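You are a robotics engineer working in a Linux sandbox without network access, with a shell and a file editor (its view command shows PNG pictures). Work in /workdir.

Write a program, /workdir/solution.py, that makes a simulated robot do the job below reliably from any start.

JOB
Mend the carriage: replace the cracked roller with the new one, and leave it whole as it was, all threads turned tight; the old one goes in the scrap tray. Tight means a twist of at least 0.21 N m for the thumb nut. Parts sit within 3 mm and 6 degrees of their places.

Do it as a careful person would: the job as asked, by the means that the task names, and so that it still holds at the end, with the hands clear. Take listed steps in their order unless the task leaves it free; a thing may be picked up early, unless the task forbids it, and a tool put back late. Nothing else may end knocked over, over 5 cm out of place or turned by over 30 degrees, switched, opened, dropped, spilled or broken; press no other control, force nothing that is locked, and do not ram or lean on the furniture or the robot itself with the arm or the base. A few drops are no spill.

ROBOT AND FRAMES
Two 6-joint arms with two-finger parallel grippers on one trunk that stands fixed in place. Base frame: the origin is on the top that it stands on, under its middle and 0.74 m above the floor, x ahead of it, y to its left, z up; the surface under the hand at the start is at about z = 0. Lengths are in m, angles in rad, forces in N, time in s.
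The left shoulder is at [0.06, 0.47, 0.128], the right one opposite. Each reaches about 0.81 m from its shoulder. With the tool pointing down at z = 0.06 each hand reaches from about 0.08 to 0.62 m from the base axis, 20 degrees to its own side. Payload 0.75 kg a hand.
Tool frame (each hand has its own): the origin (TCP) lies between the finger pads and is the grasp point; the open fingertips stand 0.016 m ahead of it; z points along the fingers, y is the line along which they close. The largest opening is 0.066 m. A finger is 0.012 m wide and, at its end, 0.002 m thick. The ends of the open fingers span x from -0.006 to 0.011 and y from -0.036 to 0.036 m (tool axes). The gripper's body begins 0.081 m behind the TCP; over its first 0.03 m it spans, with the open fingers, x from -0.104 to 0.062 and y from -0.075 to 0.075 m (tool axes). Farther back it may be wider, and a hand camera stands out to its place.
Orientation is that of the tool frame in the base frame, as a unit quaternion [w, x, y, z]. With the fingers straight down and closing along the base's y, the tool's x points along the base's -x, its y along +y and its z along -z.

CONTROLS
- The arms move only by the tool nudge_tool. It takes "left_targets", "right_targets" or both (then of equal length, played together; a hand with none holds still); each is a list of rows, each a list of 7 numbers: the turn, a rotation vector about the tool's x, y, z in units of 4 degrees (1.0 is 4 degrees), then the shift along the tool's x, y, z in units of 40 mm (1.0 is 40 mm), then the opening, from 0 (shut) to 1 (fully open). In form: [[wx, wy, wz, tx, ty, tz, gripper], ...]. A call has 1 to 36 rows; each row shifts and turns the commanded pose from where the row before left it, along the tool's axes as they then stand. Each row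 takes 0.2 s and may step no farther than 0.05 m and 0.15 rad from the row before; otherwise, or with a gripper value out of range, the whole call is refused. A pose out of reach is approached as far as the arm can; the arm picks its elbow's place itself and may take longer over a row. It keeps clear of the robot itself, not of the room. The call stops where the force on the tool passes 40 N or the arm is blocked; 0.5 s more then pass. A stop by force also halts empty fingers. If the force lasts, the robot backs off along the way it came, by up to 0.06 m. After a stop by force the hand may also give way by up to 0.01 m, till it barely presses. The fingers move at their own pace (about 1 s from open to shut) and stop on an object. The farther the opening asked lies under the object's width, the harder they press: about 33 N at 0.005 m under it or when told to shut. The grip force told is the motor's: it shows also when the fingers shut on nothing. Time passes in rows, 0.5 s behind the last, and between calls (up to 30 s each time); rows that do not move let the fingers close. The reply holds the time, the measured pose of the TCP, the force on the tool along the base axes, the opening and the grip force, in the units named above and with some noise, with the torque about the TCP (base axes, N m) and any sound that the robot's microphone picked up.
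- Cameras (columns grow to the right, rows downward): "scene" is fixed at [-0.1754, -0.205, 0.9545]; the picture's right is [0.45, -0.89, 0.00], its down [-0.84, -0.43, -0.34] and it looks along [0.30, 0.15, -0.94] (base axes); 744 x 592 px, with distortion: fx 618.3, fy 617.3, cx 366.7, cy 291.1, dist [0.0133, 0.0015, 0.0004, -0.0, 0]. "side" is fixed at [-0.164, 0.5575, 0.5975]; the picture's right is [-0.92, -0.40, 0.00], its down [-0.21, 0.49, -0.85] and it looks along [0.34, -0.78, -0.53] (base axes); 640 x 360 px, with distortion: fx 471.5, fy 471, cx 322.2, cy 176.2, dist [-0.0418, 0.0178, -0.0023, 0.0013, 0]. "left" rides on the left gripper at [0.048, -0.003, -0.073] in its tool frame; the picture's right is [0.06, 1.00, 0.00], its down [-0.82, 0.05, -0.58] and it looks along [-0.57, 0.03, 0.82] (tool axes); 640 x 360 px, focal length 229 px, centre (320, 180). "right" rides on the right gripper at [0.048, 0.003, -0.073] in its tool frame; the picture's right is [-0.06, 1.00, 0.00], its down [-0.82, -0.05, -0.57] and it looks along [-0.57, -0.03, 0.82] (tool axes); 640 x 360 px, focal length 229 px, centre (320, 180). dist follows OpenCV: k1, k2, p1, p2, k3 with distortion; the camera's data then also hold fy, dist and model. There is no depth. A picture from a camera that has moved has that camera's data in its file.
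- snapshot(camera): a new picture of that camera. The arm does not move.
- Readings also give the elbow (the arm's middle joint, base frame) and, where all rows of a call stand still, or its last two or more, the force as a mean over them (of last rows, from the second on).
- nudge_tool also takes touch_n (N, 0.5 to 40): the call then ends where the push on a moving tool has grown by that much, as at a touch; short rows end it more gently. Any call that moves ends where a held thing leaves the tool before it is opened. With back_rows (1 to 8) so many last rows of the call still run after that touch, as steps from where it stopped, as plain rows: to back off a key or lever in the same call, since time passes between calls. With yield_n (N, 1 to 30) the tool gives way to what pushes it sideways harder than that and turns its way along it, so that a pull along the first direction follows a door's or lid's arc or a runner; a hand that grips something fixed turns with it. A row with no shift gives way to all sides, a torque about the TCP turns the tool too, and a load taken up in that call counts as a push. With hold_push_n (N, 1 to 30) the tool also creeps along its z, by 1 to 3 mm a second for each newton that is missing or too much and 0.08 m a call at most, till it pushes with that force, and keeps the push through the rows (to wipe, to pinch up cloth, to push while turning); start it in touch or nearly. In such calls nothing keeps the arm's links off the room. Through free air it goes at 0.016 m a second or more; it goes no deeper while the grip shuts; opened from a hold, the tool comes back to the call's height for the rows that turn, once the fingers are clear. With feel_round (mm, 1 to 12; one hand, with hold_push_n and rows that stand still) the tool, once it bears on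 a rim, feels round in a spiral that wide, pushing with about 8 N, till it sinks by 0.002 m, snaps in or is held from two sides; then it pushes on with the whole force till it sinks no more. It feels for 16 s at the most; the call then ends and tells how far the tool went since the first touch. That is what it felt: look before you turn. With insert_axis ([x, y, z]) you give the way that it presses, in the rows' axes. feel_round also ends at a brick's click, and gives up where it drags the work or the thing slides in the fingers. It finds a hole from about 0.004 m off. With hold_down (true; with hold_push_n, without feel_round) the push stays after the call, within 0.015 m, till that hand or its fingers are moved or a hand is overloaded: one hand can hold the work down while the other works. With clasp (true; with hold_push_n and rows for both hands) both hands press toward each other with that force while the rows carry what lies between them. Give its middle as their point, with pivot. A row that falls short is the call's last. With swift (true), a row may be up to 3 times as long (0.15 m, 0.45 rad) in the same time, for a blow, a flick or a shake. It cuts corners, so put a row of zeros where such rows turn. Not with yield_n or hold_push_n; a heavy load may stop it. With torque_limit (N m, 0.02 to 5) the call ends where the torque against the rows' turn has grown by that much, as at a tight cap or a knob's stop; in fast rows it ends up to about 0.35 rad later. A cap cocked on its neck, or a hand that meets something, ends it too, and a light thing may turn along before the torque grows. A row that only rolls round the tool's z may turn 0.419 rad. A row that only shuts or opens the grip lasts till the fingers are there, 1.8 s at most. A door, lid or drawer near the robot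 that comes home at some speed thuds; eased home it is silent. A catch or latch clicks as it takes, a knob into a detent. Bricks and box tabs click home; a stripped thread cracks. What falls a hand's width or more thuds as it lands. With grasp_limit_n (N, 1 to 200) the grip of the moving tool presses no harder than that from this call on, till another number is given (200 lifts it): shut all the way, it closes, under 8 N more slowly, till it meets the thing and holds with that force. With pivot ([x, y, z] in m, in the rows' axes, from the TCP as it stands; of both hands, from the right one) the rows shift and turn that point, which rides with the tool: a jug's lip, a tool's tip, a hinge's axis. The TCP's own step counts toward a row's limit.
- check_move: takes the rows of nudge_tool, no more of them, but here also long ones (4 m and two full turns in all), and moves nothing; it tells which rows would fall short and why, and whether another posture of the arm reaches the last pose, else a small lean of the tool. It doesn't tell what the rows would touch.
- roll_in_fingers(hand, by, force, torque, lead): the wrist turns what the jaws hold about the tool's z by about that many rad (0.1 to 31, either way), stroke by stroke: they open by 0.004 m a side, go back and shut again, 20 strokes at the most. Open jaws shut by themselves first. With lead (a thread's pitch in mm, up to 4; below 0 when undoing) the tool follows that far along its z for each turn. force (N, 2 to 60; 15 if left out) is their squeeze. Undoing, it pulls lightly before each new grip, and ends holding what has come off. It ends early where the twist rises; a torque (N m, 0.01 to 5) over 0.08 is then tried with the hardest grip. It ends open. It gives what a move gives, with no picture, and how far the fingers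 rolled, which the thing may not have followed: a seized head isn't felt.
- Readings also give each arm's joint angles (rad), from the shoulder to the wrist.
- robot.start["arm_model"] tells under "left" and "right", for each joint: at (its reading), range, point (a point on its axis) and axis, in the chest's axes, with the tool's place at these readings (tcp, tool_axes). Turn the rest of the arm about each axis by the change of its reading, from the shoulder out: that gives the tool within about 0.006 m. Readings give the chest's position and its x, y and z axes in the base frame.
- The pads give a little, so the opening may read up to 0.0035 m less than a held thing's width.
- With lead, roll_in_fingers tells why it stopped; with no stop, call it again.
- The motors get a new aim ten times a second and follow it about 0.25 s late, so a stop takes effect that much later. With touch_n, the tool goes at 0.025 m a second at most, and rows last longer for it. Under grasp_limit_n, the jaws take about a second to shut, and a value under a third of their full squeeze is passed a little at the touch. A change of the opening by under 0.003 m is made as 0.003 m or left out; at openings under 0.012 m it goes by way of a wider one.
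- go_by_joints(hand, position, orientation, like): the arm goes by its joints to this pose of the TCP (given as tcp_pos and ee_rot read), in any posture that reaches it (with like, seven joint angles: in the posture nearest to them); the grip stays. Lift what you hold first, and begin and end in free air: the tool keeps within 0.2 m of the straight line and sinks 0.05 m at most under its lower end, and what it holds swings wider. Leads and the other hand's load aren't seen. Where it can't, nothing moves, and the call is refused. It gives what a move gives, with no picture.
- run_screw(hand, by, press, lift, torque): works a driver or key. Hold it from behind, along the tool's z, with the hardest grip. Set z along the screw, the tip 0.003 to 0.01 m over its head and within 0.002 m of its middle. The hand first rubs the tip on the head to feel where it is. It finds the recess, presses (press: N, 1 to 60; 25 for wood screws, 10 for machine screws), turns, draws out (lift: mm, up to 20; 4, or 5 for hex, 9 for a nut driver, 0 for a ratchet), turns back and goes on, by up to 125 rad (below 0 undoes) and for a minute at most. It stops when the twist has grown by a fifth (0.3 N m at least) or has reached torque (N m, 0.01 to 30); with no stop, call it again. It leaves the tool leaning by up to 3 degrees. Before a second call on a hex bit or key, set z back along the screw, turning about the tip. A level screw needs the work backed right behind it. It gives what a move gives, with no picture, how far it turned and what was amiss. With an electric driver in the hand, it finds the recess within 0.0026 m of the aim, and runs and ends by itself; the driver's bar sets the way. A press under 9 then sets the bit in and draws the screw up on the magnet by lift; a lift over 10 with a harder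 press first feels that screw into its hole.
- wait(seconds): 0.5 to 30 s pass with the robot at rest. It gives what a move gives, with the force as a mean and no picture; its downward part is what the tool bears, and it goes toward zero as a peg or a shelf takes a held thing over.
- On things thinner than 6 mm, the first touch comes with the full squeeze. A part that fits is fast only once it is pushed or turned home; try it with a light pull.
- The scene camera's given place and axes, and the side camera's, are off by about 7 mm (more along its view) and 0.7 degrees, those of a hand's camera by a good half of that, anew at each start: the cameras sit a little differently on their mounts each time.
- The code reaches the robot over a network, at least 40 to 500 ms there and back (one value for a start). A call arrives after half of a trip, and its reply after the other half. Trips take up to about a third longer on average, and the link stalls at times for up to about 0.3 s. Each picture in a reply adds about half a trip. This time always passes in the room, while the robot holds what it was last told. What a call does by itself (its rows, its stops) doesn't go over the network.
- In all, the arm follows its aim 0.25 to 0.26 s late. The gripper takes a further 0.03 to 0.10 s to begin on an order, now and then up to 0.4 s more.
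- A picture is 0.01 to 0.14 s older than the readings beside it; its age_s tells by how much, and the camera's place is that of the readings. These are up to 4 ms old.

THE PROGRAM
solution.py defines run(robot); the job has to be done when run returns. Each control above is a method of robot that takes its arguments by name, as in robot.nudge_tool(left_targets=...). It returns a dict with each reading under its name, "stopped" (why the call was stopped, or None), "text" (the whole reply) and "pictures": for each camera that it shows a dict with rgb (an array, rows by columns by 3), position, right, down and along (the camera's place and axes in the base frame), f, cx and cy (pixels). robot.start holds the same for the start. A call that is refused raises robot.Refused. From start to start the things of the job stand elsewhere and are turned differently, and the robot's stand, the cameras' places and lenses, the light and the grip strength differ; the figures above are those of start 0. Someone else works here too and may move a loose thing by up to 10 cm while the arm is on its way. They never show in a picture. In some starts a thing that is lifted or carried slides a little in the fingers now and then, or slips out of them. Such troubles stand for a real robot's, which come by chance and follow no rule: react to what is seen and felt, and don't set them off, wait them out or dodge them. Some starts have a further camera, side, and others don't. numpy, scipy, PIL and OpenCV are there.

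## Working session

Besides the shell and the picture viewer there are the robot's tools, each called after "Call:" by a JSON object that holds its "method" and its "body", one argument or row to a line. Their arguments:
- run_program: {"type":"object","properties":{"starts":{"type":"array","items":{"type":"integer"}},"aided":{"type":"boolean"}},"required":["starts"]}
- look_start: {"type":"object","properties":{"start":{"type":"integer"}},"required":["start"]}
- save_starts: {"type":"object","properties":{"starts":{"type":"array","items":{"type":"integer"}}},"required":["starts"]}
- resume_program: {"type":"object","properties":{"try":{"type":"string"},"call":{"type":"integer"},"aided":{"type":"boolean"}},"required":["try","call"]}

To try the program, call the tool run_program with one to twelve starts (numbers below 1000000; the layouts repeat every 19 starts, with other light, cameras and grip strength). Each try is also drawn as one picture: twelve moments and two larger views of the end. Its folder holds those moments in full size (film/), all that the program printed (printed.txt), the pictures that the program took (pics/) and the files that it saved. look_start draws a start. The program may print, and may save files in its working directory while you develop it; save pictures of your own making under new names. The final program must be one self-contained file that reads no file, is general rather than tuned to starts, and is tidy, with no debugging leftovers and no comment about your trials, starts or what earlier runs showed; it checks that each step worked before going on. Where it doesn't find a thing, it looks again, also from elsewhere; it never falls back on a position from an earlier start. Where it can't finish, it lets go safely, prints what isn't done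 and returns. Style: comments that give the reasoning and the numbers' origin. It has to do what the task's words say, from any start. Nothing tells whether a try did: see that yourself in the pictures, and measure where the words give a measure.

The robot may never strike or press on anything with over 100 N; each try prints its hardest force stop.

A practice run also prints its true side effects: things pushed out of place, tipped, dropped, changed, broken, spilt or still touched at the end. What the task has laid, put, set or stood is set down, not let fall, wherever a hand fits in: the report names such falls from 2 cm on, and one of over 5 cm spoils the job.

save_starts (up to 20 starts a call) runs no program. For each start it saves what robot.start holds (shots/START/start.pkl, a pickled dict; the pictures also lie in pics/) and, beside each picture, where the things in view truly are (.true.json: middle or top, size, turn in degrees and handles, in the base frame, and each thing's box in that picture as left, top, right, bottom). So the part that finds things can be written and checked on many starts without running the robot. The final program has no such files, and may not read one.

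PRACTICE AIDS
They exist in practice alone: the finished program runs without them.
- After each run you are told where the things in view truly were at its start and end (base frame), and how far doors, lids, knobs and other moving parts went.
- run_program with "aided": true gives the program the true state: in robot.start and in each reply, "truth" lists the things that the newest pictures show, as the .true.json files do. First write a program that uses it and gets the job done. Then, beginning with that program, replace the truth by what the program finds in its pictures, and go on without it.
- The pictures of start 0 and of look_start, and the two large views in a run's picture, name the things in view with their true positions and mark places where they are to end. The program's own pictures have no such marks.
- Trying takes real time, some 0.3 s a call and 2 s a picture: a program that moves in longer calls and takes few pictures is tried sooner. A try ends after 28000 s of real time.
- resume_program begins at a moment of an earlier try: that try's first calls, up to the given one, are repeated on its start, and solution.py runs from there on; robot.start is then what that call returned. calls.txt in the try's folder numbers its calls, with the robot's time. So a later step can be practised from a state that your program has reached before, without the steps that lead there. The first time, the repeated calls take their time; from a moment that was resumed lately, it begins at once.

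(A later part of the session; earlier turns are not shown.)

```bash
cd /workdir; cat src/50_bench.py
```

```text
# ---------------------------------------------------------------- the things on the bench

# How far a part may be from a guess, as three turns and three shifts: lying flat on the top,
# or flat on something else, on its stud or pin, between the fingers (tool axes), and fallen anyhow.
LYING = [0.5 * DEG, 0.5 * DEG, 4 * DEG, 5 * MM, 5 * MM, 1 * MM]
LEVEL = [1 * DEG, 1 * DEG, 4 * DEG, 5 * MM, 5 * MM, 8 * MM]
ON_POST = [1 * DEG, 1 * DEG, 0.5 * DEG, 0.4 * MM, 0.4 * MM, 4 * MM]
HELD = [1 * DEG, 3 * DEG, 3 * DEG, 3 * MM, 0.5 * MM, 3 * MM]
FALLEN = [10 * DEG, 10 * DEG, 10 * DEG, 5 * MM, 5 * MM, 8 * MM]


class Thing:
    """`pose` is in the jig's frame, or in the tool's while `holder` has it; None till it is found.

    A part of the carriage also has a `seat` there, and the height `post` of its stud or pin.
    `lost` says that the thing is no longer where its pose has it.
    """

    def __init__(self, name, shape, pose=None, seat=None, post=None):
        self.name, self.shape, self.seat, self.post = name, shape, seat, post
        self.pose, self.holder, self.seated = seat if pose is None else pose, None, seat is not None
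        self.lost = self.pose is None

    def where(self):
        return self.holder.tool @ self.pose if self.holder else self.pose

    def middle(self):
        return apply(self.where(), self.shape.middle)


class Bench:
    """Keeps track of the things and measures them, and the hands, in the pictures."""

    def __init__(self, robot):
        self.robot = robot
        sides = {1: "left", -1: "right"}
        self.nuts = {s: Thing(f"{side} thumb nut", NUT, None, upright(0, s * STUD_Y, NUT_SEAT), STUD_TOP)
                     for s, side in sides.items()}
        self.buffers = {s: Thing(f"{side} buffer", BUFFER, None, upright(0, s * STUD_Y, BUFFER_SEAT), STUD_TOP)
                        for s, side in sides.items()}
        self.deck = Thing("deck", DECK, None, upright(0, 0, DECK_SEAT), STUD_TOP)
        self.new_roller = Thing("new roller", ROLLER)
        self.rollers = [Thing("roller", ROLLER, None, upright(x, y, ROLLER_SEAT), PIN_TOP) for x, y in PINS]
        self.rollers.append(self.new_roller)
        self.tray, self.leaflet, self.mast = Thing("scrap tray", TRAY), Thing("leaflet", LEAFLET), Thing("mast", MAST)
        self.jig, self.feet = Thing("jig", JIG, upright()), {s: Thing("arm's foot", ARM_FOOT) for s in sides}
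        self.parts = [*self.nuts.values(), *self.buffers.values(), self.deck, *self.rollers]
        self.fixed = [self.jig, self.leaflet, self.mast, *self.feet.values(), Thing("chassis", CHASSIS, upright()),
                      *(Thing("stud", STUD, upright(0, s * STUD_Y)) for s in sides),
                      *(Thing("pin", PIN, upright(x, y)) for x, y in PINS)]
        self.chassis = upright()  # it has a little play in the jig

    def standing(self, but=()):
        return [thing for thing in self.parts + self.fixed + [self.tray]
                if not thing.lost and not thing.holder and thing not in but]

    def tall(self):
        return [thing for thing in (self.leaflet, self.mast) if not thing.lost]

    def room(self, places, points, things):
        """For each place (a pose in the jig's frame), the least distance of its points from those things.

        The leaflet and the mast are known only from afar, so the last centimetre to them counts little.
        """
        places = np.asarray(places)
        points = points @ places[:, :3, :3].transpose(0, 2, 1) + places[:, None, :3, 3]
        least = np.ones(len(places))
        for thing in things:
            gap = thing.shape.clearance(apply(inverse(thing.pose), points)).min(1)
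            least = np.minimum(least, gap - np.clip(0.8 * gap, 0, 10 * MM) * (thing in self.tall()))
        return least

    def seat_of(self, part, height=None):
        return self.chassis @ upright(*part.seat[:2, 3], part.seat[2, 3] if height is None else height)

    def place_robot(self, base):
        """The mast stands at the base frame's origin, and the arms under their shoulders."""
        self.mast.pose, self.mast.lost = base, False
        for sign, foot in self.feet.items():
            foot.pose, foot.lost = base @ upright(0.06, sign * 0.47), False

    # ---- the scene camera

    def find_jig(self):
        """The jig's pose in the base frame, or None.

        The scene camera's stated place is off by up to 3 cm on the top, but for all things alike,
        so it is taken relative to the jig as it shows.
        """
        picture = Picture(self.robot.snapshot(camera="scene")["pictures"]["scene"])
        picture.camera = picture.given_pose
        jig, score = Plan(picture, (0.25, 0), 0.4, JIG_TOP, 4 * MM).find(JIG)
        if score < 0.3:
            return None
        near = Plan(picture, jig[:2, 3], 0.16, JIG_TOP, 1.5 * MM)
        jig, _ = near.find(JIG, yaws=yaw_of(jig) + np.arange(-4, 4.1, 0.5) * DEG)
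        picture.camera = inverse(jig) @ picture.given_pose
        self.scene = picture
        self.place_robot(inverse(jig))
        return jig

    def look_from_afar(self):
        picture = Picture(self.robot.snapshot(camera="scene")["pictures"]["scene"])
        picture.camera = self.scene.camera
        return picture

    def find_leaflet(self):
        plan = Plan(self.scene, (0.1, 0), 0.5, 0, 4 * MM)
        # Farther than 0.3 m it is out of the way, and there the wall behind the top looks like it.
        self.leaflet.pose, score = plan.find(LEAFLET, plan.points[..., 0] < 0.3, np.arange(-45, 46, 3) * DEG)
        self.leaflet.lost = score < 0.2

    def spot(self, picture, thing, centre=(0, 0), within=0.5, on_top=True, not_at=()):
        """Looks for a thing by its colour and size; returns its rough pose, as if flat on the top, or None."""
        cell = 2 * MM if thing.shape.extent < 0.05 else 3 * MM
        plan = Plan(picture, centre, within + thing.shape.extent + 0.02, thing.shape.height / 2, cell)
        allowed = np.linalg.norm(plan.points[..., :2] - centre, axis=-1) < within
        for place in not_at:
            allowed &= np.linalg.norm(plan.points[..., :2] - place[:2, 3], axis=-1) > thing.shape.extent
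        if thing.shape.colour == "dark":  # so are the arms, which rest farther out
            allowed &= abs(apply(inverse(self.mast.pose), plan.points)[..., 1]) < 0.38
        for other in self.standing(but=[thing]):
            if other is self.leaflet:  # it has pictures of the parts on it
                plan.leave_out(LEAFLET, other.pose, 15 * MM)
            elif other is self.jig and on_top:
                allowed &= JIG.beside(plan.points) > 0
            elif other.shape.colour == thing.shape.colour:
                plan.leave_out(other.shape, other.pose, 3 * MM)
            elif other is self.deck and thing.shape.colour == "dark":
                plan.leave_out(DECK.solids[1], other.pose, 0)
        place, score = plan.find(thing.shape, allowed, on_top=on_top)
        return place if score > 0.3 else None

    # ---- the hand cameras

    def in_view(self, picture, camera, edge, own=None, margin=2 * MM):
        """The points of an edge (jig frame) that neither the fingers nor another part hide."""
        pixels = picture.pixels(apply(inverse(camera), edge[:, :3]))
        shown = sample(picture.hidden, pixels) < 0.1
        for part in self.parts:
            if part is not own and not part.lost:
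                to_part = inverse(part.where())
                shown &= ~part.shape.hides(apply(to_part, edge[:, :3]), apply(to_part, camera[:3, 3]), margin)
        return shown

    def look(self, arm):
        """Takes a picture and corrects the arm's true pose by the jig, if enough of it shows."""
        picture = arm.snapshot()
        self.place_camera(arm, picture)
        picture.camera = arm.camera
        return picture

    def place_camera(self, arm, picture):
        """The unknowns are the change of the arm's state and the chassis' place (x, y, yaw)."""
        def camera(change):
            return arm.true_pose(arm.angles, arm.state + change[:16]) @ arm.mount

        def chassis(change):
            return self.chassis @ upright(change[16], change[17], 0, change[18])

        def frames(change):
            to_camera = inverse(camera(change))
            return to_camera, to_camera @ chassis(change)

        side = (picture.shows("jig") - picture.shows("top")) * (1 - picture.hidden)

        def edges(change, reach):
            now = camera(change)
            outline = jig_outline(now[:3, 3])
            found = [(0, outline[self.in_view(picture, now, outline)], side)]
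            if reach <= 3:  # close enough not to mistake one edge for its neighbour
                rim = prism_outline(rectangle(*CHASSIS_HALF), CHASSIS_BEVEL, CHASSIS_BEVEL, now[:3, 3])
                found.append((1, rim[self.in_view(picture, now, rim)], None))
                for roller in self.rollers:
                    if roller.seated:
                        rim = moved(roller.seat, np.vstack(ROLLER.edges(now[:3, 3] - roller.seat[:3, 3])))
                        found.append((1, rim[self.in_view(picture, now, rim, roller)], None))
            return [item for item in found if len(item[1])]

        start, reaches = np.zeros(19), (8, 4, 3, 3, 2)
        if arm.spread[WRIST, WRIST] > (1.9 * DEG) ** 2:
            # The first picture: try out the offsets that shift, turn and scale the view most.
            tries = grid(*[np.linspace(-14, 14, 19) * DEG] * 2, np.array([-4, 0, 4]) * DEG, [-0.012, 0, 0.012])
            candidates = np.zeros((len(tries), 19))
            candidates[:, [FOREARM, WRIST, ROLL, 8]] = tries
            outline = jig_outline(arm.camera[:3, 3])
            start = best_start(picture, lambda change: frames(change)[0], outline, side, candidates, 4)
            reaches = (14, 10, 6, 4, 3, 3, 2)
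        spread = block_diag(arm.spread, np.diag(np.square([0.4 * MM, 0.4 * MM, 0.25 * DEG])))
        fit = Fit(picture, frames, edges, spread, reaches, start)
        if fit.count < 50 or fit.share < 0.6:
            return False
        arm.state, arm.spread, self.chassis = arm.state + fit.state[:16], fit.spread[:16, :16], chassis(fit.state)
        return True

    def measure(self, picture, part, guess, spread, axes=np.eye(3), reaches=(10, 6, 4, 3, 2)):
        """Fits a part's pose near a guess; `spread` is that of turns and shifts along `axes`."""
        frame = pose(axes, apply(guess, part.shape.middle))
        rest, to_camera, side = inverse(frame) @ guess, inverse(picture.camera), picture.side(part.shape.colour)

        def edges(change, reach):
            now = frame @ twist(change) @ rest
            outline, inner = part.shape.edges(apply(inverse(now), picture.camera[:3, 3]))
            found = [(outline, side)] if reach > 3 else [(outline, None), (inner, None)]
            found = [(edge[self.in_view(picture, picture.camera, moved(now, edge), part, 0.5 * MM)], by)
                     for edge, by in found if len(edge)]
            return [(0, edge, by) for edge, by in found if len(edge)]

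        shown = to_camera @ frame @ np.diag([1, 1 - part.shape.squash * bool(part.holder), 1, 1])
        fit = Fit(picture, lambda change: [shown @ twist(change) @ rest], edges, np.diag(np.square(spread)), reaches)
        fit.pose = frame @ twist(fit.state) @ rest
        fit.share *= min(1, fit.count / 30)  # a few points fit anywhere
        return fit

    def measure_on_post(self, picture, part):
        """The best fit of a part on its stud or pin, at any height there."""
        heights = np.arange(part.seat[2, 3], part.post + 2 * MM, 3 * MM)
        return best_of([self.measure(picture, part, self.seat_of(part, z), ON_POST, reaches=(4, 3, 3, 2))
                        for z in heights], [])

    @staticmethod
    def likely_poses(picture, shape, attitudes, middles, count):
        """Tries a shape's edges in each attitude and at each place; gives the best few poses."""
        to_camera, side, centre = inverse(picture.camera), picture.side(shape.colour), middles.mean(0)
        tried = []
        for attitude in attitudes:
            place = pose(attitude, centre - attitude @ shape.middle)
            outline, inner = shape.edges(apply(inverse(place), picture.camera[:3, 3]))
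            edge = moved(place, outline if shape.round else np.vstack([outline, inner]))
            step = 3 * project_edge(picture, to_camera, edge)[1]
            pixels = picture.pixels(apply(to_camera, edge[:, :3] + (middles - centre)[:, None]))
            within, without = pixels - step, pixels + step
            score = np.minimum(np.linalg.norm(sample(picture.logs, within) - sample(picture.logs, without), axis=2), 0.6)
            score += np.clip(sample(side, within) - sample(side, without), -1, 1) * (np.arange(len(edge)) < len(outline))
            shown = picture.covers(pixels) & (sample(picture.hidden, within) + sample(picture.hidden, without) < 0.1)
            score = (score * shown).sum(1) / (shown.sum(1) + 0.2 * len(edge))
            tried.append((score.max(), upright(*middles[score.argmax()] - centre) @ place))
        return [place for _, place in sorted(tried, key=lambda item: -item[0])[:count]]

    def measure_load(self, picture, part):
        """Finds how a part sits between the fingers, where it may have slid or turned."""
        guess, axes, shape = part.where(), part.holder.tool[:3, :3], part.shape
        fits = [self.measure(picture, part, guess, HELD, axes, (4, 3, 3, 2))]
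        if fits[0].share < 0.8:
            turns = grid([0], np.arange(-30, 31, 6), [0] if shape.round else np.arange(-12, 13, 4)) * DEG
            attitudes = axes @ Rotation.from_rotvec(turns).as_matrix() @ axes.T @ guess[:3, :3]
            middles = part.middle() + grid(np.arange(-12, 13, 1.5), [0], np.arange(-8, 13, 2)) @ axes.T * MM
            guesses = self.likely_poses(picture, shape, attitudes, middles, 3)
            guesses += [shape.upside_down(place) for place in (guess, guesses[0]) if shape.boss]
            fits += [self.measure(picture, part, place, HELD, axes, (6, 4, 3, 3, 2)) for place in guesses]
        fit = best_of(fits[:1], fits[1:])
        if fit.share > 0.55:
            part.pose = inverse(part.holder.tool) @ fit.pose

    def examine(self, picture, part, middle, spacing):
        """Fits of a part that may lie any way up, with its middle near the ray to `middle`."""
        ray = picture.camera[:3, 3] - middle
        heights = np.arange(6, 80, 8) * MM if JIG.beside(middle) < 60 * MM else np.array([8, 14, 20]) * MM
        beside = grid(*[np.arange(-3, 4) * spacing if part.shape.round else np.arange(-1, 2) * spacing] * 2, [0])
        middles = np.vstack([middle + ray * (z - middle[2]) / ray[2] + beside for z in heights])
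        guesses = self.likely_poses(picture, part.shape, part.shape.attitudes(), middles, 8)
        guesses += [part.shape.upside_down(guess) for guess in guesses[:4] if part.shape.boss]
        return [self.measure(picture, part, guess, FALLEN, reaches=reaches)
                for guess in guesses for reaches in ((8, 6, 4, 3, 3, 2), (3, 3, 3, 2))]

    def measure_steady(self, picture, part, place):
        """Fits near a pose, with the part set straight on a face or on its side."""
        axis, middle = place[:3, 2], apply(place, part.shape.middle)
        steady = axis * ((0, 0, 1) if abs(axis[2]) > np.cos(45 * DEG) else (1, 1, 0))
        turn = Rotation.align_vectors([steady], [axis])[0].as_matrix()
        return [self.measure(picture, part, guess, LEVEL)
                for guess in part.shape.either_way(pose(turn, middle - turn @ middle) @ place)]

    def locate(self, picture, part, centre, within):
        """Finds a loose part near `centre` and how it lies; tells whether it did."""
        shape, rejected = part.shape, []
        if part is self.tray:
            place = self.spot(picture, part, centre, within)
            part.pose, part.lost = (part.pose, True) if place is None else (place, False)
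            return not part.lost
        if part.seat is not None and np.linalg.norm(part.seat[:2, 3] - centre) < within:
            fit = self.measure_on_post(picture, part)
            if fit.share > 0.72:
                part.pose, part.lost = fit.pose, False
                return True
        for _ in range(3):
            flat = self.spot(picture, part, centre, within, not shape.round, rejected)
            plain, others = [], []
            if flat is not None:
                rejected.append(flat)
                plain = [self.measure(picture, part, raised(guess, -shape.lowest(guess)), LYING)
                         for guess in shape.either_way(flat)]
            if not plain or max(fit.share for fit in plain) < 0.85:
                if shape is DECK:  # on the chassis, which is of the same metal, only its cup stands out
                    places = grid(*[np.arange(-60, 61, 3)] * 2, np.arange(10, 80, 8)) * MM + (*centre, 0)
                    cup = self.likely_poses(picture, CUP_FLOOR, [np.eye(3)], places, 1)[0]
                    others = self.examine(picture, part, cup[:3, 3] - (0, 0, 3 * MM), 3 * MM)
                elif flat is not None:
                    others = self.examine(picture, part, apply(flat, shape.middle), 2.5 * MM)
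                if not part.lost:
                    others.append(self.measure(picture, part, part.pose, FALLEN))
            # Seen from above, a slight tilt looks much like none, and is far less likely.
            for fit in sorted(others, key=lambda fit: -fit.share)[:3]:
                plain += self.measure_steady(picture, part, fit.pose)
            fit = best_of(plain, others)
            if fit and fit.share > 0.6 and fit.count >= 35:
                place = self.at_rest(picture, shape, fit.pose)
                if shape is DECK and place[:3, 0] @ part.pose[:3, 0] < 0:  # its two ends look alike
                    place = place @ upright(yaw=np.pi)
                part.pose, part.lost = place, False
                return True
            if flat is None or shape is DECK:
                break
        part.lost = True
        return False

    @staticmethod
    def at_rest(picture, shape, place):
        """One picture tells distance poorly, so a part that nearly touches the top is taken to."""
        if not shape.boss and place[2, 2] < 0:
            place = shape.upside_down(place)
        height = shape.lowest(place)
        if height < 3 * MM:
            ray = picture.camera[:3, 3] - place[:3, 3]
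            place = upright(*-ray * height / ray[2]) @ place
        return place

    @staticmethod
    def lies_on(picture, part, stuff):
        """Whether a part that was set down hides that stuff where it should."""
        face = apply(part.pose, circle(0.7 * part.shape.radius, part.shape.height)[:, :3])
        return sample(picture.shows(stuff), picture.pixels(apply(inverse(picture.camera), face))).mean() < 0.5

    def is_bare(self, picture, part, place, stuff):
        """Whether only that stuff shows round a place, as far as the known parts let it be seen."""
        plan = Plan(picture, place[:2, 3], part.shape.extent + 20 * MM, place[2, 3])
        for other in self.parts:
            if not other.lost:
                plan.leave_out(other.shape, other.where(), 3 * MM)
        near = plan.seen & (part.shape.beside(apply(inverse(place), plan.points)) < 14 * MM)
        return (plan.shows(stuff)[near] < 0.1).sum() < 0.06 * near.sum() + 5


def best_of(plain, others):
    """The fit with most points on an edge; the freer ones have to be clearly better."""
    rated = [(fit.share, fit) for fit in plain] + [(fit.share - 0.1, fit) for fit in others]
    return max(rated, key=lambda item: item[0])[1] if rated else None
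```

```bash
cd /workdir; cat src/60_hands.py
```

```text
# ---------------------------------------------------------------- getting about, taking and putting

HOVER = 30 * MM               # from a grip back to where the fingertips are clear of the part
LOOK = 40 * MM                # and to where the camera sees a loose part well
AMPLE = 20 * MM               # more room than this round the hand is no better
LEAN = (-55 * DEG, 38 * DEG)  # how far the hand can lean on the top before its body comes near it
YAWS = np.arange(-12, 12) * 15 * DEG


def opening_for(part):
    return min(WIDE_OPEN, 2 * part.shape.radius + 14 * MM)


def tips_over_foot(part):
    """The fingertips stay 3 mm above what a ring lies on, at the nut's head, and 2 mm above the deck's plate."""
    return {DECK: DECK.plate + 2 * MM, NUT: 4.5 * MM}.get(part.shape, 3 * MM)


def grip_on(part, place, turn, lean=0.0):
    """The tool's pose that grips a part at that place across its axis."""
    middle = part.shape.middle[2]
    tool = place @ pointing_down(0, 0, middle, turn) @ twist([0, lean, 0, 0, 0, 0])
    tool = backed(tool, TIP_AHEAD + tips_over_foot(part) - middle)
    return raised(tool, max(0, 2 * MM - apply(tool, hand_points(opening_for(part)))[:, 2].min()))


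def tool_for(part, place, yaw):
    """The tool's pose, at about that yaw, that stands the part in the hand on that place.

    Where the hand cannot lean far enough for that, the part stands on its edge there.
    """
    turn = yaw - yaw_of(place @ inverse(part.pose))
    tool = place @ upright(yaw=turn if part.shape.round else np.pi * round(turn / np.pi)) @ inverse(part.pose)
    about = upright(*apply(part.pose, part.shape.middle))
    tool = tool @ about @ twist([0, np.clip(lean_of(tool), *LEAN) - lean_of(tool), 0, 0, 0, 0]) @ inverse(about)
    return raised(tool, place[2, 3] - part.shape.lowest(tool @ part.pose))


def sits_square(part):
    """Whether the part in the hand is held well enough to go onto its stud or pin."""
    depth = part.pose[2, 3] - TIP_AHEAD - tips_over_foot(part)
    return (-part.pose[2, 2] > np.cos(12 * DEG) and abs(part.pose[0, 3]) < 8 * MM and -2.5 * MM < depth < 7 * MM
            and (part.shape.round or abs(part.pose[0, 1]) < np.sin(20 * DEG)))


class Hands:
    """What either arm does with a single part. Only one arm at a time is away from its rest."""

    def __init__(self, robot):
        self.bench = Bench(robot)
        self.arms = {1: Arm(robot, "left"), -1: Arm(robot, "right")}
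        self.busy = None

    # ---- getting about

    @staticmethod
    def carriage_yaw(arm, part=None):
        """The camera looks along the carriage from the arm's own side, where it sees most of the jig.

        With the deck it looks across, and so sees both of its holes.
        """
        return 0 if part and part.shape is DECK else -arm.sign * np.pi / 2

    @staticmethod
    def rest_pose(arm):
        """In front of its shoulder, out of the other arm's way and of the scene camera's view."""
        return inverse(upright(*arm.state[6:10])) @ pointing_down(0.24, arm.sign * 0.42, 0.22, -arm.sign * 0.6)

    def travel(self, arm, target):
        """Goes up only as far as the things on the way ask, across, and straight down."""
        if self.busy is not arm:
            self.rest()
        self.busy, bench = arm, self.bench
        start, points = arm.tool, hand_points(max(arm.opening, arm.grip))
        if arm.load:
            points = np.vstack([points, apply(arm.load.pose, arm.load.shape.corners)])
        low = bench.standing(but=bench.tall()) + [Thing("carriage", AIRSPACE, upright())]

        def room(route, things):
            """Someone may have moved a loose thing, so it also keeps above the tallest of those."""
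            tools = np.array([arm.true_pose(angles) for angles in arm.path_through(route, 15 * MM)])
            tools = tools[np.argmax(tools[:, 2, 3] > route[0][2, 3] - MM):]
            above = min(apply(tool, points)[:, 2].min() for tool in tools) - TRAY.height
            return min(bench.room(tools, points, things).min(), above)

        def lifted(route):
            """The arm may hang up to 6 mm lower than it is asked to."""
            for height in np.arange(min(max(start[2, 3], target[2, 3]), 0.12), 0.18, 4 * MM):
                higher = [raised(tool, max(0, height - tool[2, 3])) for tool in route]
                route = [tool if arm.angles_for(up, 0.3) is None else up for tool, up in zip(route, higher)]
                if room(route, low) > 9 * MM:
                    break
            return route

        # Near the mast or the leaflet it may have to turn at one end, or to go by the carriage.
        (x0, y0, z0), (x1, y1, z1) = start[:3, 3], target[:3, 3]
        vias = [pointing_down(*at, (z0 + z1) / 2, yaw_of(like)) for like in (start, target)
                for at in ((x1, y1) if like is start else (x0, y0), (0, (y0 + y1) / 2), (0, y0), (0, y1))]
        most = -np.inf
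        for via in [[]] + [[via] for via in vias if arm.angles_for(via) is not None]:
            way = lifted([start, *via, target])
            gap = room(way, low + bench.tall())
            if gap > most + MM:
                route, most = way, gap
            if most > 5 * MM:
                break
        # On a long way the arm sags by up to 2 cm, which the separate last move takes out.
        for leg in (route, [target]):
            arm.move(*leg, step=12 * MM if arm.load else 25 * MM)

    def rest(self):
        if self.busy:
            self.travel(self.busy, self.rest_pose(self.busy))
            self.busy = None

    def choose(self, arm, tools, costs, opening, but=(), least=-6 * MM):
        """Of these tool poses the one within reach that has most room for its cost, and that room.

        Costs are in metres of room. Where a part lies right against something, the soft arm may
        have to brush that by a few millimetres.
        """
        points = np.vstack([hand_points(opening) - (0, 0, back) for back in np.linspace(0, LOOK, 4)])
        rooms = np.minimum(self.bench.room(tools, points, self.bench.standing(but)), AMPLE)
        for index in np.argsort(np.array(costs) - rooms + (rooms < 0) * (0.1 - 20 * rooms))[:40]:
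            tool = tools[index]
            if rooms[index] > least and all(arm.angles_for(at) is not None
                                            for at in (tool, raised(backed(tool, HOVER), 0.05))):
                return tool, rooms[index]
        return None, -1.0

    def best_grip(self, arm, part, place, liked=None):
        """The best grip on a part at that place, and the room round the hand; (None, -1) out of reach.

        A part that lies on its side or upside down is taken with the hand leaning, so that it
        can be stood up by leaning the other way. So is one that stands too near to something tall.
        """
        liked = self.carriage_yaw(arm, part) if liked is None else liked
        grip, room = self.best_of_grips(arm, part, place, liked, [0]) if tilt_of(place) < 10 * DEG else (None, -1.0)
        if room < 0:
            grip, room = self.best_of_grips(arm, part, place, liked, np.arange(-180, 180, 9) * DEG)
        return grip, room

    def best_of_grips(self, arm, part, place, liked, leans):
        tools, costs = [], []
        for lean in leans:
            for turn in YAWS:
                tool = grip_on(part, place, turn, lean)
                if LEAN[0] <= lean_of(tool) <= LEAN[1] and abs(tool[2, 1]) < np.sin(35 * DEG):
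                    tools.append(tool)
                    costs.append(30 * MM * abs(lean - np.clip(lean, *LEAN)) + 3 * MM * abs(lean)
                                 + 10 * MM * abs(tool[2, 1]) + 2 * MM * abs(wrapped(yaw_of(tool) - liked))
                                 + 15 * MM * abs(turn) * (not part.shape.round))
        return self.choose(arm, tools, costs, opening_for(part), [part])

    def hand_for(self, arm, part):
        """The arm that takes a loose part: this one, unless only the other has room; None if neither."""
        rooms = {hand: min(self.best_grip(hand, part, part.pose)[1], 0) for hand in (arm, self.arms[-arm.sign])}
        return max(rooms, key=rooms.get) if max(rooms.values()) > -1 else None

    # ---- finding

    def view_over(self, arm, point, height=0.13):
        tools = [pointing_down(*point, height, yaw) for yaw in YAWS]
        return self.choose(arm, tools, 2 * MM * abs(wrapped(YAWS - self.carriage_yaw(arm))), WIDE_OPEN, least=3 * MM)[0]

    def places_to_search(self, thing):
        """Where it last was, where the scene camera shows it, and then all round the jig."""
        if thing.pose is not None:
            yield thing.pose[:2, 3]
        self.rest()
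        place = self.bench.spot(self.bench.look_from_afar(), thing)
        if place is not None:
            yield place[:2, 3]
        own_side = 1 if thing.pose is not None and thing.pose[1, 3] > 0 else -1
        for side in (own_side, -own_side):
            for x, y in ((0, 0.03), (-0.08, 0.12), (0.08, 0.15), (0, 0.28), (-0.1, 0.26), (0.15, 0.3)):
                yield np.array([x, side * y])

    def search(self, thing, arms=None):
        """Finds a thing that has fallen or been moved."""
        thing.lost = True
        for point in self.places_to_search(thing):
            for arm in arms or sorted(self.arms.values(), key=lambda arm: -arm.sign * point[1] - 0.1 * (arm is self.busy)):
                view = self.view_over(arm, point)
                if view is not None:
                    self.travel(arm, view)
                    if self.bench.locate(self.bench.look(arm), thing, point, 0.25) and (
                            thing.shape is TRAY or self.hand_for(arm, thing)):
                        return
                    thing.lost = True
                    break
        raise Trouble(f"the {thing.name} was not found in any place where a hand can take it")

    def hover_over(self, arm, part):
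        """Brings the open hand over a part, measures where that is, and gives the grip for it."""
        bench, arm.grip = self.bench, opening_for(part)
        if part.seated:
            yaw = self.carriage_yaw(arm, part)
            self.travel(arm, backed(grip_on(part, bench.seat_of(part, part.pose[2, 3]), yaw), HOVER))
            fit = bench.measure_on_post(bench.look(arm), part)
            part.pose = bench.seat_of(part, (fit.pose if fit.share > 0.6 else part.pose)[2, 3])
            return grip_on(part, part.pose, yaw)
        grip, _ = self.best_grip(arm, part, part.pose)
        for _ in range(4):
            if grip is None:
                break
            arm.grip = WIDE_OPEN
            self.travel(arm, backed(grip, LOOK))
            if not bench.locate(bench.look(arm), part, part.middle()[:2], 0.12):
                raise Mishap(f"the {part.name} is not where it was")
            before, (grip, _) = grip, self.best_grip(arm, part, part.pose, yaw_of(grip))
            change = None if grip is None else untwist(inverse(before) @ grip)
            if grip is not None and np.linalg.norm(change[3:]) < 15 * MM and np.linalg.norm(change[:3]) < 25 * DEG:
                arm.grip = opening_for(part)
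                return grip
        part.lost = True
        raise Mishap(f"the {arm.side} hand found no grip on the {part.name}")

    # ---- taking and letting go

    @staticmethod
    def reach_to(arm, grip):
        """Lines up with the fingertips just above the part, and then goes down round it."""
        arm.move(backed(grip, 18 * MM))
        arm.settle(backed(grip, 18 * MM), within=1.5 * MM, height_within=2 * MM)
        arm.move(grip, step=5 * MM, touch_n=20)
        arm.settle(grip)

    @staticmethod
    def shut_on(arm, part):
        arm.set_grip(0.0)
        if abs(arm.opening + 1.5 * MM - 2 * part.shape.radius) > 3.5 * MM:
            arm.set_grip(opening_for(part))
            part.lost, part.seated = True, False
            raise Mishap(f"the fingers did not get hold of the {part.name}")

    def take(self, arm, part):
        self.reach_to(arm, self.hover_over(arm, part))
        self.shut_on(arm, part)
        lowest, over_jig = part.shape.lowest(part.pose), JIG.beside(part.middle()) < 0
        in_hand = inverse(arm.tool) @ part.pose
        part.pose = upright(y=-apply(in_hand, part.shape.middle)[1]) @ in_hand  # the fingers centre it
        part.holder, part.seated, arm.load = arm, False, part
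        arm.move(raised(arm.tool, max(15 * MM, (part.post + 6 * MM - lowest) * over_jig)), step=4 * MM)
        self.check_load(arm)

    def check_load(self, arm):
        picture = self.bench.look(arm)
        self.bench.measure_load(picture, arm.load)
        return picture

    @staticmethod
    def let_go(arm):
        part = arm.release()
        arm.set_grip(opening_for(part))
        arm.move(backed(arm.tool, HOVER), step=8 * MM)

    # ---- putting down

    def set_down(self, arm, place, yaw, stuff="green"):
        """Sets the load down on that place, unless anything but that stuff shows there."""
        part = arm.load
        self.travel(arm, raised(tool_for(part, place, yaw), TRAY.height + 10 * MM - place[2, 3]))
        if not self.bench.is_bare(self.check_load(arm), part, place, stuff):
            return False
        tool = tool_for(part, place, yaw)
        tool = raised(tool, max(0, place[2, 3] + 1.5 * MM - apply(tool, hand_points(arm.opening))[:, 2].min()))
        arm.move(raised(tool, 10 * MM), step=8 * MM)
        arm.move(raised(tool, -1 * MM), step=3 * MM)  # the arm gives, so that is a light touch
        self.let_go(arm)
        if tilt_of(part.pose) > 10 * DEG:
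            part.lost = True  # it has tipped over from its edge
        else:
            part.pose = upright(*part.pose[:2, 3], place[2, 3], yaw_of(part.pose))
            part.lost = not self.bench.lies_on(self.bench.look(arm), part, stuff)
        return True

    def parking_places(self, arm, next_arm):
        """Places clear of all known things, the nearest to the carriage first, each with the tool's yaw there.

        They lie ahead of the mast and between the arms' feet, where the top is sure to be.
        """
        bench, part = self.bench, arm.load
        places = [bench.mast.pose @ upright(x, y, 0, turn)
                  for x, y in grid(np.arange(30, 420, 15), np.arange(-330, 331, 15)) * MM
                  for turn in ([0] if part.shape.round or x < part.shape.extent else [0, np.pi / 2])]
        liked = (-0.02, (arm.sign + next_arm.sign) * 0.09)
        places = np.array(sorted(places, key=lambda place: np.linalg.norm(place[:2, 3] - liked)))
        gaps = bench.room(places, part.shape.footprint, bench.standing())
        for gap in (30 * MM, 18 * MM, 11 * MM):
            for place in places[gaps > gap]:
                yaws = YAWS if part.shape.round else (0, np.pi)
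                tools = [tool_for(part, place, yaw + yaw_of(place)) for yaw in yaws]
                costs = [2 * MM * abs(wrapped(yaw_of(tool) - self.carriage_yaw(arm, part))) for tool in tools]
                tool, _ = self.choose(arm, tools, costs, opening_for(part), least=0.6 * gap)
                if tool is not None and self.best_grip(next_arm, part, place)[1] > 0.6 * gap:
                    yield place, yaw_of(tool)

    def park(self, arm, next_arm):
        """Puts the load down where `next_arm` can take it."""
        taken = []
        for place, yaw in self.parking_places(arm, next_arm):
            if all(np.linalg.norm((place - other)[:2, 3]) > 50 * MM for other in taken):
                if self.set_down(arm, place, yaw):
                    return
                taken.append(place)
        raise Trouble(f"there is no free place for the {arm.load.name}")

    def thread_on(self, arm, depth):
        """Slips the load over its stud or pin, and down till its foot is at `depth`."""
        part, yaw = arm.load, self.carriage_yaw(arm, arm.load)
        yaw_within = 0.4 * DEG if part.shape is DECK else 5 * DEG  # 0.4 degrees are 0.5 mm at a stud

        def tool_at(height, shift=(0, 0)):
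            return tool_for(part, upright(*shift) @ self.bench.seat_of(part, height), yaw)

        def off_seat():
            self.check_load(arm)
            return (part.where() - self.bench.seat_of(part))[:3, 3]

        self.travel(arm, tool_at(part.post + 11 * MM))
        # The chamfers forgive about 1.5 mm. If it stands on the tip, it tries a little to each side.
        for shift in np.array([(0, 0), (0, 0), (1, 0), (-1, 0), (0, 1), (0, -1)]) * MM:
            for _ in range(2):
                off_seat()
                if not sits_square(part):
                    raise Mishap(f"the {part.name} has slid in the fingers")
                arm.settle(tool_at(part.post + 3.5 * MM, shift), part.pose[:3, 3], 0.6 * MM, yaw_within=yaw_within)
            arm.move(raised(arm.tool, max(part.post - 6 * MM, depth - 2 * MM) - part.where()[2, 3]), step=2 * MM)
            off = off_seat()
            if np.hypot(*off[:2]) < 1.8 * MM and part.where()[2, 3] < max(part.post - 2.5 * MM, depth + 1.5 * MM):
                break
            arm.move(tool_at(part.post + 6 * MM), step=4 * MM)
        else:
            raise Mishap(f"the {part.name} does not go on")
        if part.where()[2, 3] > depth + 2 * MM:
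            arm.move(raised(arm.tool, depth - 1.5 * MM - part.where()[2, 3]), step=3 * MM)
```

```bash
cd /workdir; cat src/70_job.py src/80_run.py
```

```text
# ---------------------------------------------------------------- the job

PITCH = 1 * MM       # of the studs' thread, measured
NUT_FREE = 63 * MM   # a nut that is off its thread rests on the stud's tip at this height
# The wrist's torque reading includes up to 0.05 N m of friction and scatters by 0.03, so 0.38 is
# safely above the 0.21 asked for. The fingers slip on the knurl at about 0.45.
TIGHT, TIGHT_ENOUGH = 0.38, 0.31


class Job(Hands):
    def __init__(self, robot):
        super().__init__(robot)
        self.robot, self.step = robot, "finding the carriage"

    # ---- the start

    def survey(self):
        bench = self.bench
        for arm in self.arms.values():
            arm.calibrate_mount(Picture(self.robot.start["pictures"][arm.side]))
            # Straight back first: the hands may start right next to the leaflet.
            back = arm.tool
            back[0, 3] = min(back[0, 3], 0.24)
            arm.move(back, self.rest_pose(arm))
        for _ in range(3):
            jig = bench.find_jig()
            if jig is not None:
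                break
        else:
            raise Trouble("the carriage was not found")
        bench.find_leaflet()
        for thing in (bench.tray, bench.new_roller):
            thing.pose = bench.spot(bench.scene, thing)
            thing.lost = thing.pose is None
        for arm in self.arms.values():
            arm.state[6:10] = *jig[:2, 3], 0, yaw_of(jig)

    def calibrate(self, arm):
        """Two views of the jig, a quarter turn apart, tell the joints' offsets from the jig's place."""
        along, found = self.carriage_yaw(arm), 0
        for x, y, z, yaw in ((0, 0.05, 0.17, along), (-0.02, 0.05, 0.14, 0), (0, 0.08, 0.14, along),
                             (-0.03, 0, 0.19, 0), (0, 0.03, 0.2, along)):
            self.travel(arm, pointing_down(x, arm.sign * y, z, yaw))
            picture = arm.snapshot()
            if not found:
                arm.calibrate_mount(picture)
            found += self.bench.place_camera(arm, picture)
            if found == 2:
                self.bench.place_robot(inverse(upright(*arm.state[6:10])))
                return
        raise Trouble(f"the {arm.side} hand's camera does not find the jig")

    def find_cracked_roller(self, arm):
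        """With the deck off all four rollers show; the worn one has lost its orange."""
        bench = self.bench
        rollers = [roller for roller in bench.rollers if roller.seated]
        for y, z in ((0.04, 0.12), (0, 0.11), (0.06, 0.16)):
            self.travel(arm, pointing_down(0, arm.sign * y, z, self.carriage_yaw(arm)))
            picture, orange = bench.look(arm), []
            for roller in rollers:
                tyre = moved(roller.pose, circle(12.5 * MM, ROLLER.height))
                pixels = picture.pixels(apply(inverse(picture.camera), tyre[:, :3]))
                shown = bench.in_view(picture, picture.camera, tyre, roller) & picture.covers(pixels)
                orange.append(sample(picture.shows("orange"), pixels)[shown].mean() if shown.sum() > 5 else 1)
            if min(orange) < 0.3 and sorted(orange)[1] > min(orange) + 0.3:
                return rollers[np.argmin(orange)]
        raise Trouble("the cracked roller was not told from the others")

    # ---- carrying

    def carry(self, arm, part, deliver, arrived):
        """Has `arm` deliver a part, and begins anew whenever it gets away.

        A part that only the other arm reaches, that is held askew or that would not go where it
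        should is parked, looked at and taken again.
        """
        fresh = False
        for _ in range(12):
            try:
                if part.lost:
                    self.search(part)
                    part.seated = part.seat is not None and self.is_home(part)
                if not part.holder:
                    if arrived(part):
                        return
                    fresh = True
                    self.take(arm if part.seated else self.hand_for(arm, part) or arm, part)
                if part.holder is arm and sits_square(part) and fresh:
                    deliver(arm, part)
                else:
                    self.park(part.holder, arm)
            except Mishap as mishap:
                print(f"{mishap}; trying again")
                self.back_off(part)
                fresh = False
        raise Trouble(f"the {part.name} got away too often")

    def back_off(self, part):
        arm = self.busy
        if arm:
            if not arm.load:
                arm.set_grip(opening_for(part))
            try:
                if arm.tool[2, 3] < STUD_TOP + 50 * MM:
                    arm.move(backed(arm.tool, HOVER), step=8 * MM)
            except Mishap as mishap:
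                print(mishap)

    def is_home(self, part):
        """Whether it sits on its stud or pin and is down; a nut need only rest on the stud's tip."""
        off = (part.pose - self.bench.seat_of(part))[:3, 3]
        high = 2.5 * MM + (NUT_FREE - NUT_SEAT) * (part.shape is NUT)
        return (np.hypot(*off[:2]) < 2.5 * MM and -3 * MM < off[2] < high and tilt_of(part.pose) < 5 * DEG
                and (part.shape.round or abs(wrapped(yaw_of(part.pose), np.pi)) < 3 * DEG))

    def put_aside(self, arm, part):
        def is_parked(part):
            return (tilt_of(part.pose) < 10 * DEG and part.pose[2, 3] < 2 * MM
                    and self.bench.room([part.pose], part.shape.footprint, [self.bench.jig])[0] > 10 * MM
                    and self.best_grip(arm, part, part.pose)[1] > 5 * MM)

        self.carry(arm, part, lambda *_: self.park(arm, arm), is_parked)

    def put_in_tray(self, arm, part):
        tray = self.bench.tray

        def deliver(*_):
            for _ in range(3):
                if tray.lost:
                    self.search(tray, [arm])
                place = raised(tray.pose, TRAY.floor)
                tools = [tool_for(part, place, yaw) for yaw in YAWS]
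                tool, _ = self.choose(arm, tools, 2 * MM * abs(wrapped(YAWS - self.carriage_yaw(arm))), opening_for(part))
                if tool is not None and self.set_down(arm, place, yaw_of(tool), "tray"):
                    return
                tray.lost = True
            raise Trouble("the scrap tray is out of reach")

        def is_in_tray(part):
            return not tray.lost and TRAY.beside(apply(inverse(tray.pose), part.middle())) < -20 * MM

        self.carry(arm, part, deliver, is_in_tray)

    def put_back(self, arm, part):
        def deliver(*_):
            self.thread_on(arm, NUT_FREE if part.shape is NUT else part.seat[2, 3])
            if part.shape is NUT:
                self.start_thread(arm)
            self.let_go(arm)
            part.seated = self.bench.locate(self.bench.look(arm), part, part.seat[:2, 3], 0.03) and self.is_home(part)

        self.carry(arm, part, deliver, lambda part: part.seated)

    # ---- the nuts

    def free_turns(self, arm):
        """How far the hand can turn clockwise (below zero) and anticlockwise from where it is."""
        ends = []
        for turns in np.arange(1, 25) * np.array([[-0.1], [0.1]]):
            tools = [arm.tool @ upright(yaw=-turn) for turn in turns]
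            free = ((abs(arm.angles[ROLL] + arm.sign * turns) < arm.limits[ROLL, 1] - 0.25)
                    & (self.bench.room(tools, hand_points(arm.opening), self.bench.tall()) > 2 * MM))
            ends.append(turns[0] * max(2, np.cumprod(free).sum()))
        return np.array(ends)

    def start_thread(self, arm):
        """A quarter turn under a light push makes the thread bite; short of room, it turns back first."""
        stud, pushed = upright(*arm.load.where()[:2, 3]), raised(arm.tool, -1 * MM)
        onward, back = self.free_turns(arm)
        back = np.clip(np.pi / 2 + onward, 0, back)
        turns = np.r_[np.arange(0, back, 0.09), np.arange(back, max(back - np.pi / 2, onward), -0.09)][1:]
        arm.move(*[stud @ upright(yaw=turn) @ inverse(stud) @ pushed for turn in turns])

    def turn_nut(self, arm, nut, height, **options):
        """Turns a nut stroke by stroke till it should be at that height, or the twist stops it.

        The fingers stay where they grip a tight nut; the 6 mm of thread are less than its head.
        """
        turn = (height - nut.pose[2, 3]) / PITCH * 2 * np.pi
        seat = self.bench.seat_of(nut)
        self.reach_to(arm, grip_on(nut, seat, self.carriage_yaw(arm)))
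        arm.set_grip(opening_for(nut))
        first, last = arm.sign * arm.angles[ROLL] + self.free_turns(arm)[::1 if turn > 0 else -1]
        for _ in range(int(np.ceil(turn / (last - first)))):
            arm.roll(first - arm.sign * arm.angles[ROLL])
            # The thread draws the soft arm along, so it is put right now and then.
            arm.settle(grip_on(nut, seat, yaw_of(arm.tool)), within=2 * MM, height_within=2 * MM)
            self.shut_on(arm, nut)
            stopped = arm.roll(last - first, **options)["stopped"]
            arm.set_grip(opening_for(nut))
            if stopped:
                break
            nut.pose[2, 3] = np.clip(nut.pose[2, 3] + (last - first) / (2 * np.pi) * PITCH, NUT_SEAT, NUT_FREE)
        return stopped

    def unscrew(self, arm, nut):
        """Turns a good turn more than the thread is long, and sees that the nut has risen."""
        turned = False
        for _ in range(4):
            try:
                self.hover_over(arm, nut)
                if turned and nut.pose[2, 3] > NUT_FREE - 1 * MM:
                    return
                self.turn_nut(arm, nut, NUT_FREE + 1.3 * PITCH)
                turned = True
            except Mishap as mishap:
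                print(f"{mishap}; trying again")
                self.back_off(nut)
                if nut.lost:
                    self.search(nut)
                    nut.seated = self.is_home(nut)
                    if not nut.seated:
                        return
        raise Trouble(f"the {nut.name} does not come off")

    def tighten(self, arm, nut):
        """Small steps from a fresh grip, till the twist reads enough; gives the highest reading."""
        self.reach_to(arm, grip_on(nut, self.bench.seat_of(nut), self.carriage_yaw(arm)))
        self.shut_on(arm, nut)
        twists = []
        while len(twists) < 20 and max(twists, default=0) < TIGHT:
            stopped = arm.roll(-0.05)["stopped"]
            twists.append(arm.torque[2])
            if stopped:
                break
        arm.set_grip(opening_for(nut))
        return max(twists)

    def screw_on(self, arm, nut):
        bears = False
        for _ in range(8):
            try:
                self.put_back(arm, nut)
                self.hover_over(arm, nut)
                if bears and nut.pose[2, 3] < NUT_SEAT + 1.5 * MM and self.tighten(arm, nut) > TIGHT_ENOUGH:
                    arm.move(backed(arm.tool, HOVER), step=8 * MM)
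                    return
                # The running nut takes under 0.1 N m.
                bears = self.turn_nut(arm, nut, min(nut.pose[2, 3], NUT_SEAT) - 2 * PITCH, torque_limit=0.18)
            except Mishap as mishap:
                print(f"{mishap}; trying again")
                self.back_off(nut)
        raise Trouble(f"the {nut.name} did not get tight")

    # ---- the order of the work

    def mend(self):
        bench, left, right = self.bench, self.arms[1], self.arms[-1]
        self.survey()
        self.calibrate(left)
        self.calibrate(right)
        for arm in (right, left):
            self.step = f"taking off the {arm.side} thumb nut and buffer"
            self.unscrew(arm, bench.nuts[arm.sign])
            self.put_aside(arm, bench.nuts[arm.sign])
            self.put_aside(arm, bench.buffers[arm.sign])
        self.step = "taking off the deck"
        self.put_aside(left, bench.deck)

        self.step = "putting the cracked roller in the scrap tray"
        if bench.tray.lost:
            self.search(bench.tray)
        arm = left if bench.tray.pose[1, 3] > 0 else right
        old, new = self.find_cracked_roller(arm), bench.new_roller
        old.name, old.shape, new.seat, new.post = "cracked roller", OLD_ROLLER, old.seat, old.post
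        self.put_in_tray(arm, old)
        self.step = "putting the new roller on"
        if new.lost:
            self.search(new)
        able = [arm for arm in (left, right) if arm.angles_for(raised(grip_on(new, new.seat, self.carriage_yaw(arm)), 0.15)) is not None]
        self.put_back(max(able or [arm], key=lambda arm: arm.sign * new.pose[1, 3]), new)

        self.step = "putting the deck back"
        self.put_back(left, bench.deck)
        self.step = "putting the buffers back"
        for arm in (left, right):
            self.put_back(arm, bench.buffers[arm.sign])
        for arm in (right, left):
            self.step = f"screwing on the {arm.side} thumb nut"
            self.screw_on(arm, bench.nuts[arm.sign])
        self.step = "taking the hand away"
        self.rest()

    def give_up(self):
        """Sets a load down, on a free place or else right below, and takes the hand away."""
        arm = self.busy

        def park():
            if arm.load:
                self.park(arm, arm)

        def lower():
            if arm.load:
                arm.move(raised(arm.tool, -arm.load.shape.lowest(arm.load.where())), step=3 * MM, touch_n=15)

        def let_go():
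            arm.load = None
            arm.set_grip(WIDE_OPEN)
            arm.move(backed(arm.tool, HOVER), step=8 * MM)

        for action in (park, lower, let_go, self.rest) if arm else ():
            try:
                action()
            except (Trouble, self.robot.Refused) as trouble:
                print(trouble)


def run(robot):
    job = Job(robot)
    try:
        job.mend()
    except (Trouble, robot.Refused, np.linalg.LinAlgError) as trouble:
        print(f"Not done: {job.step}, and all that follows; {trouble}.")
        job.give_up()
    else:
        print("The carriage is mended, and the cracked roller lies in the scrap tray.")
```

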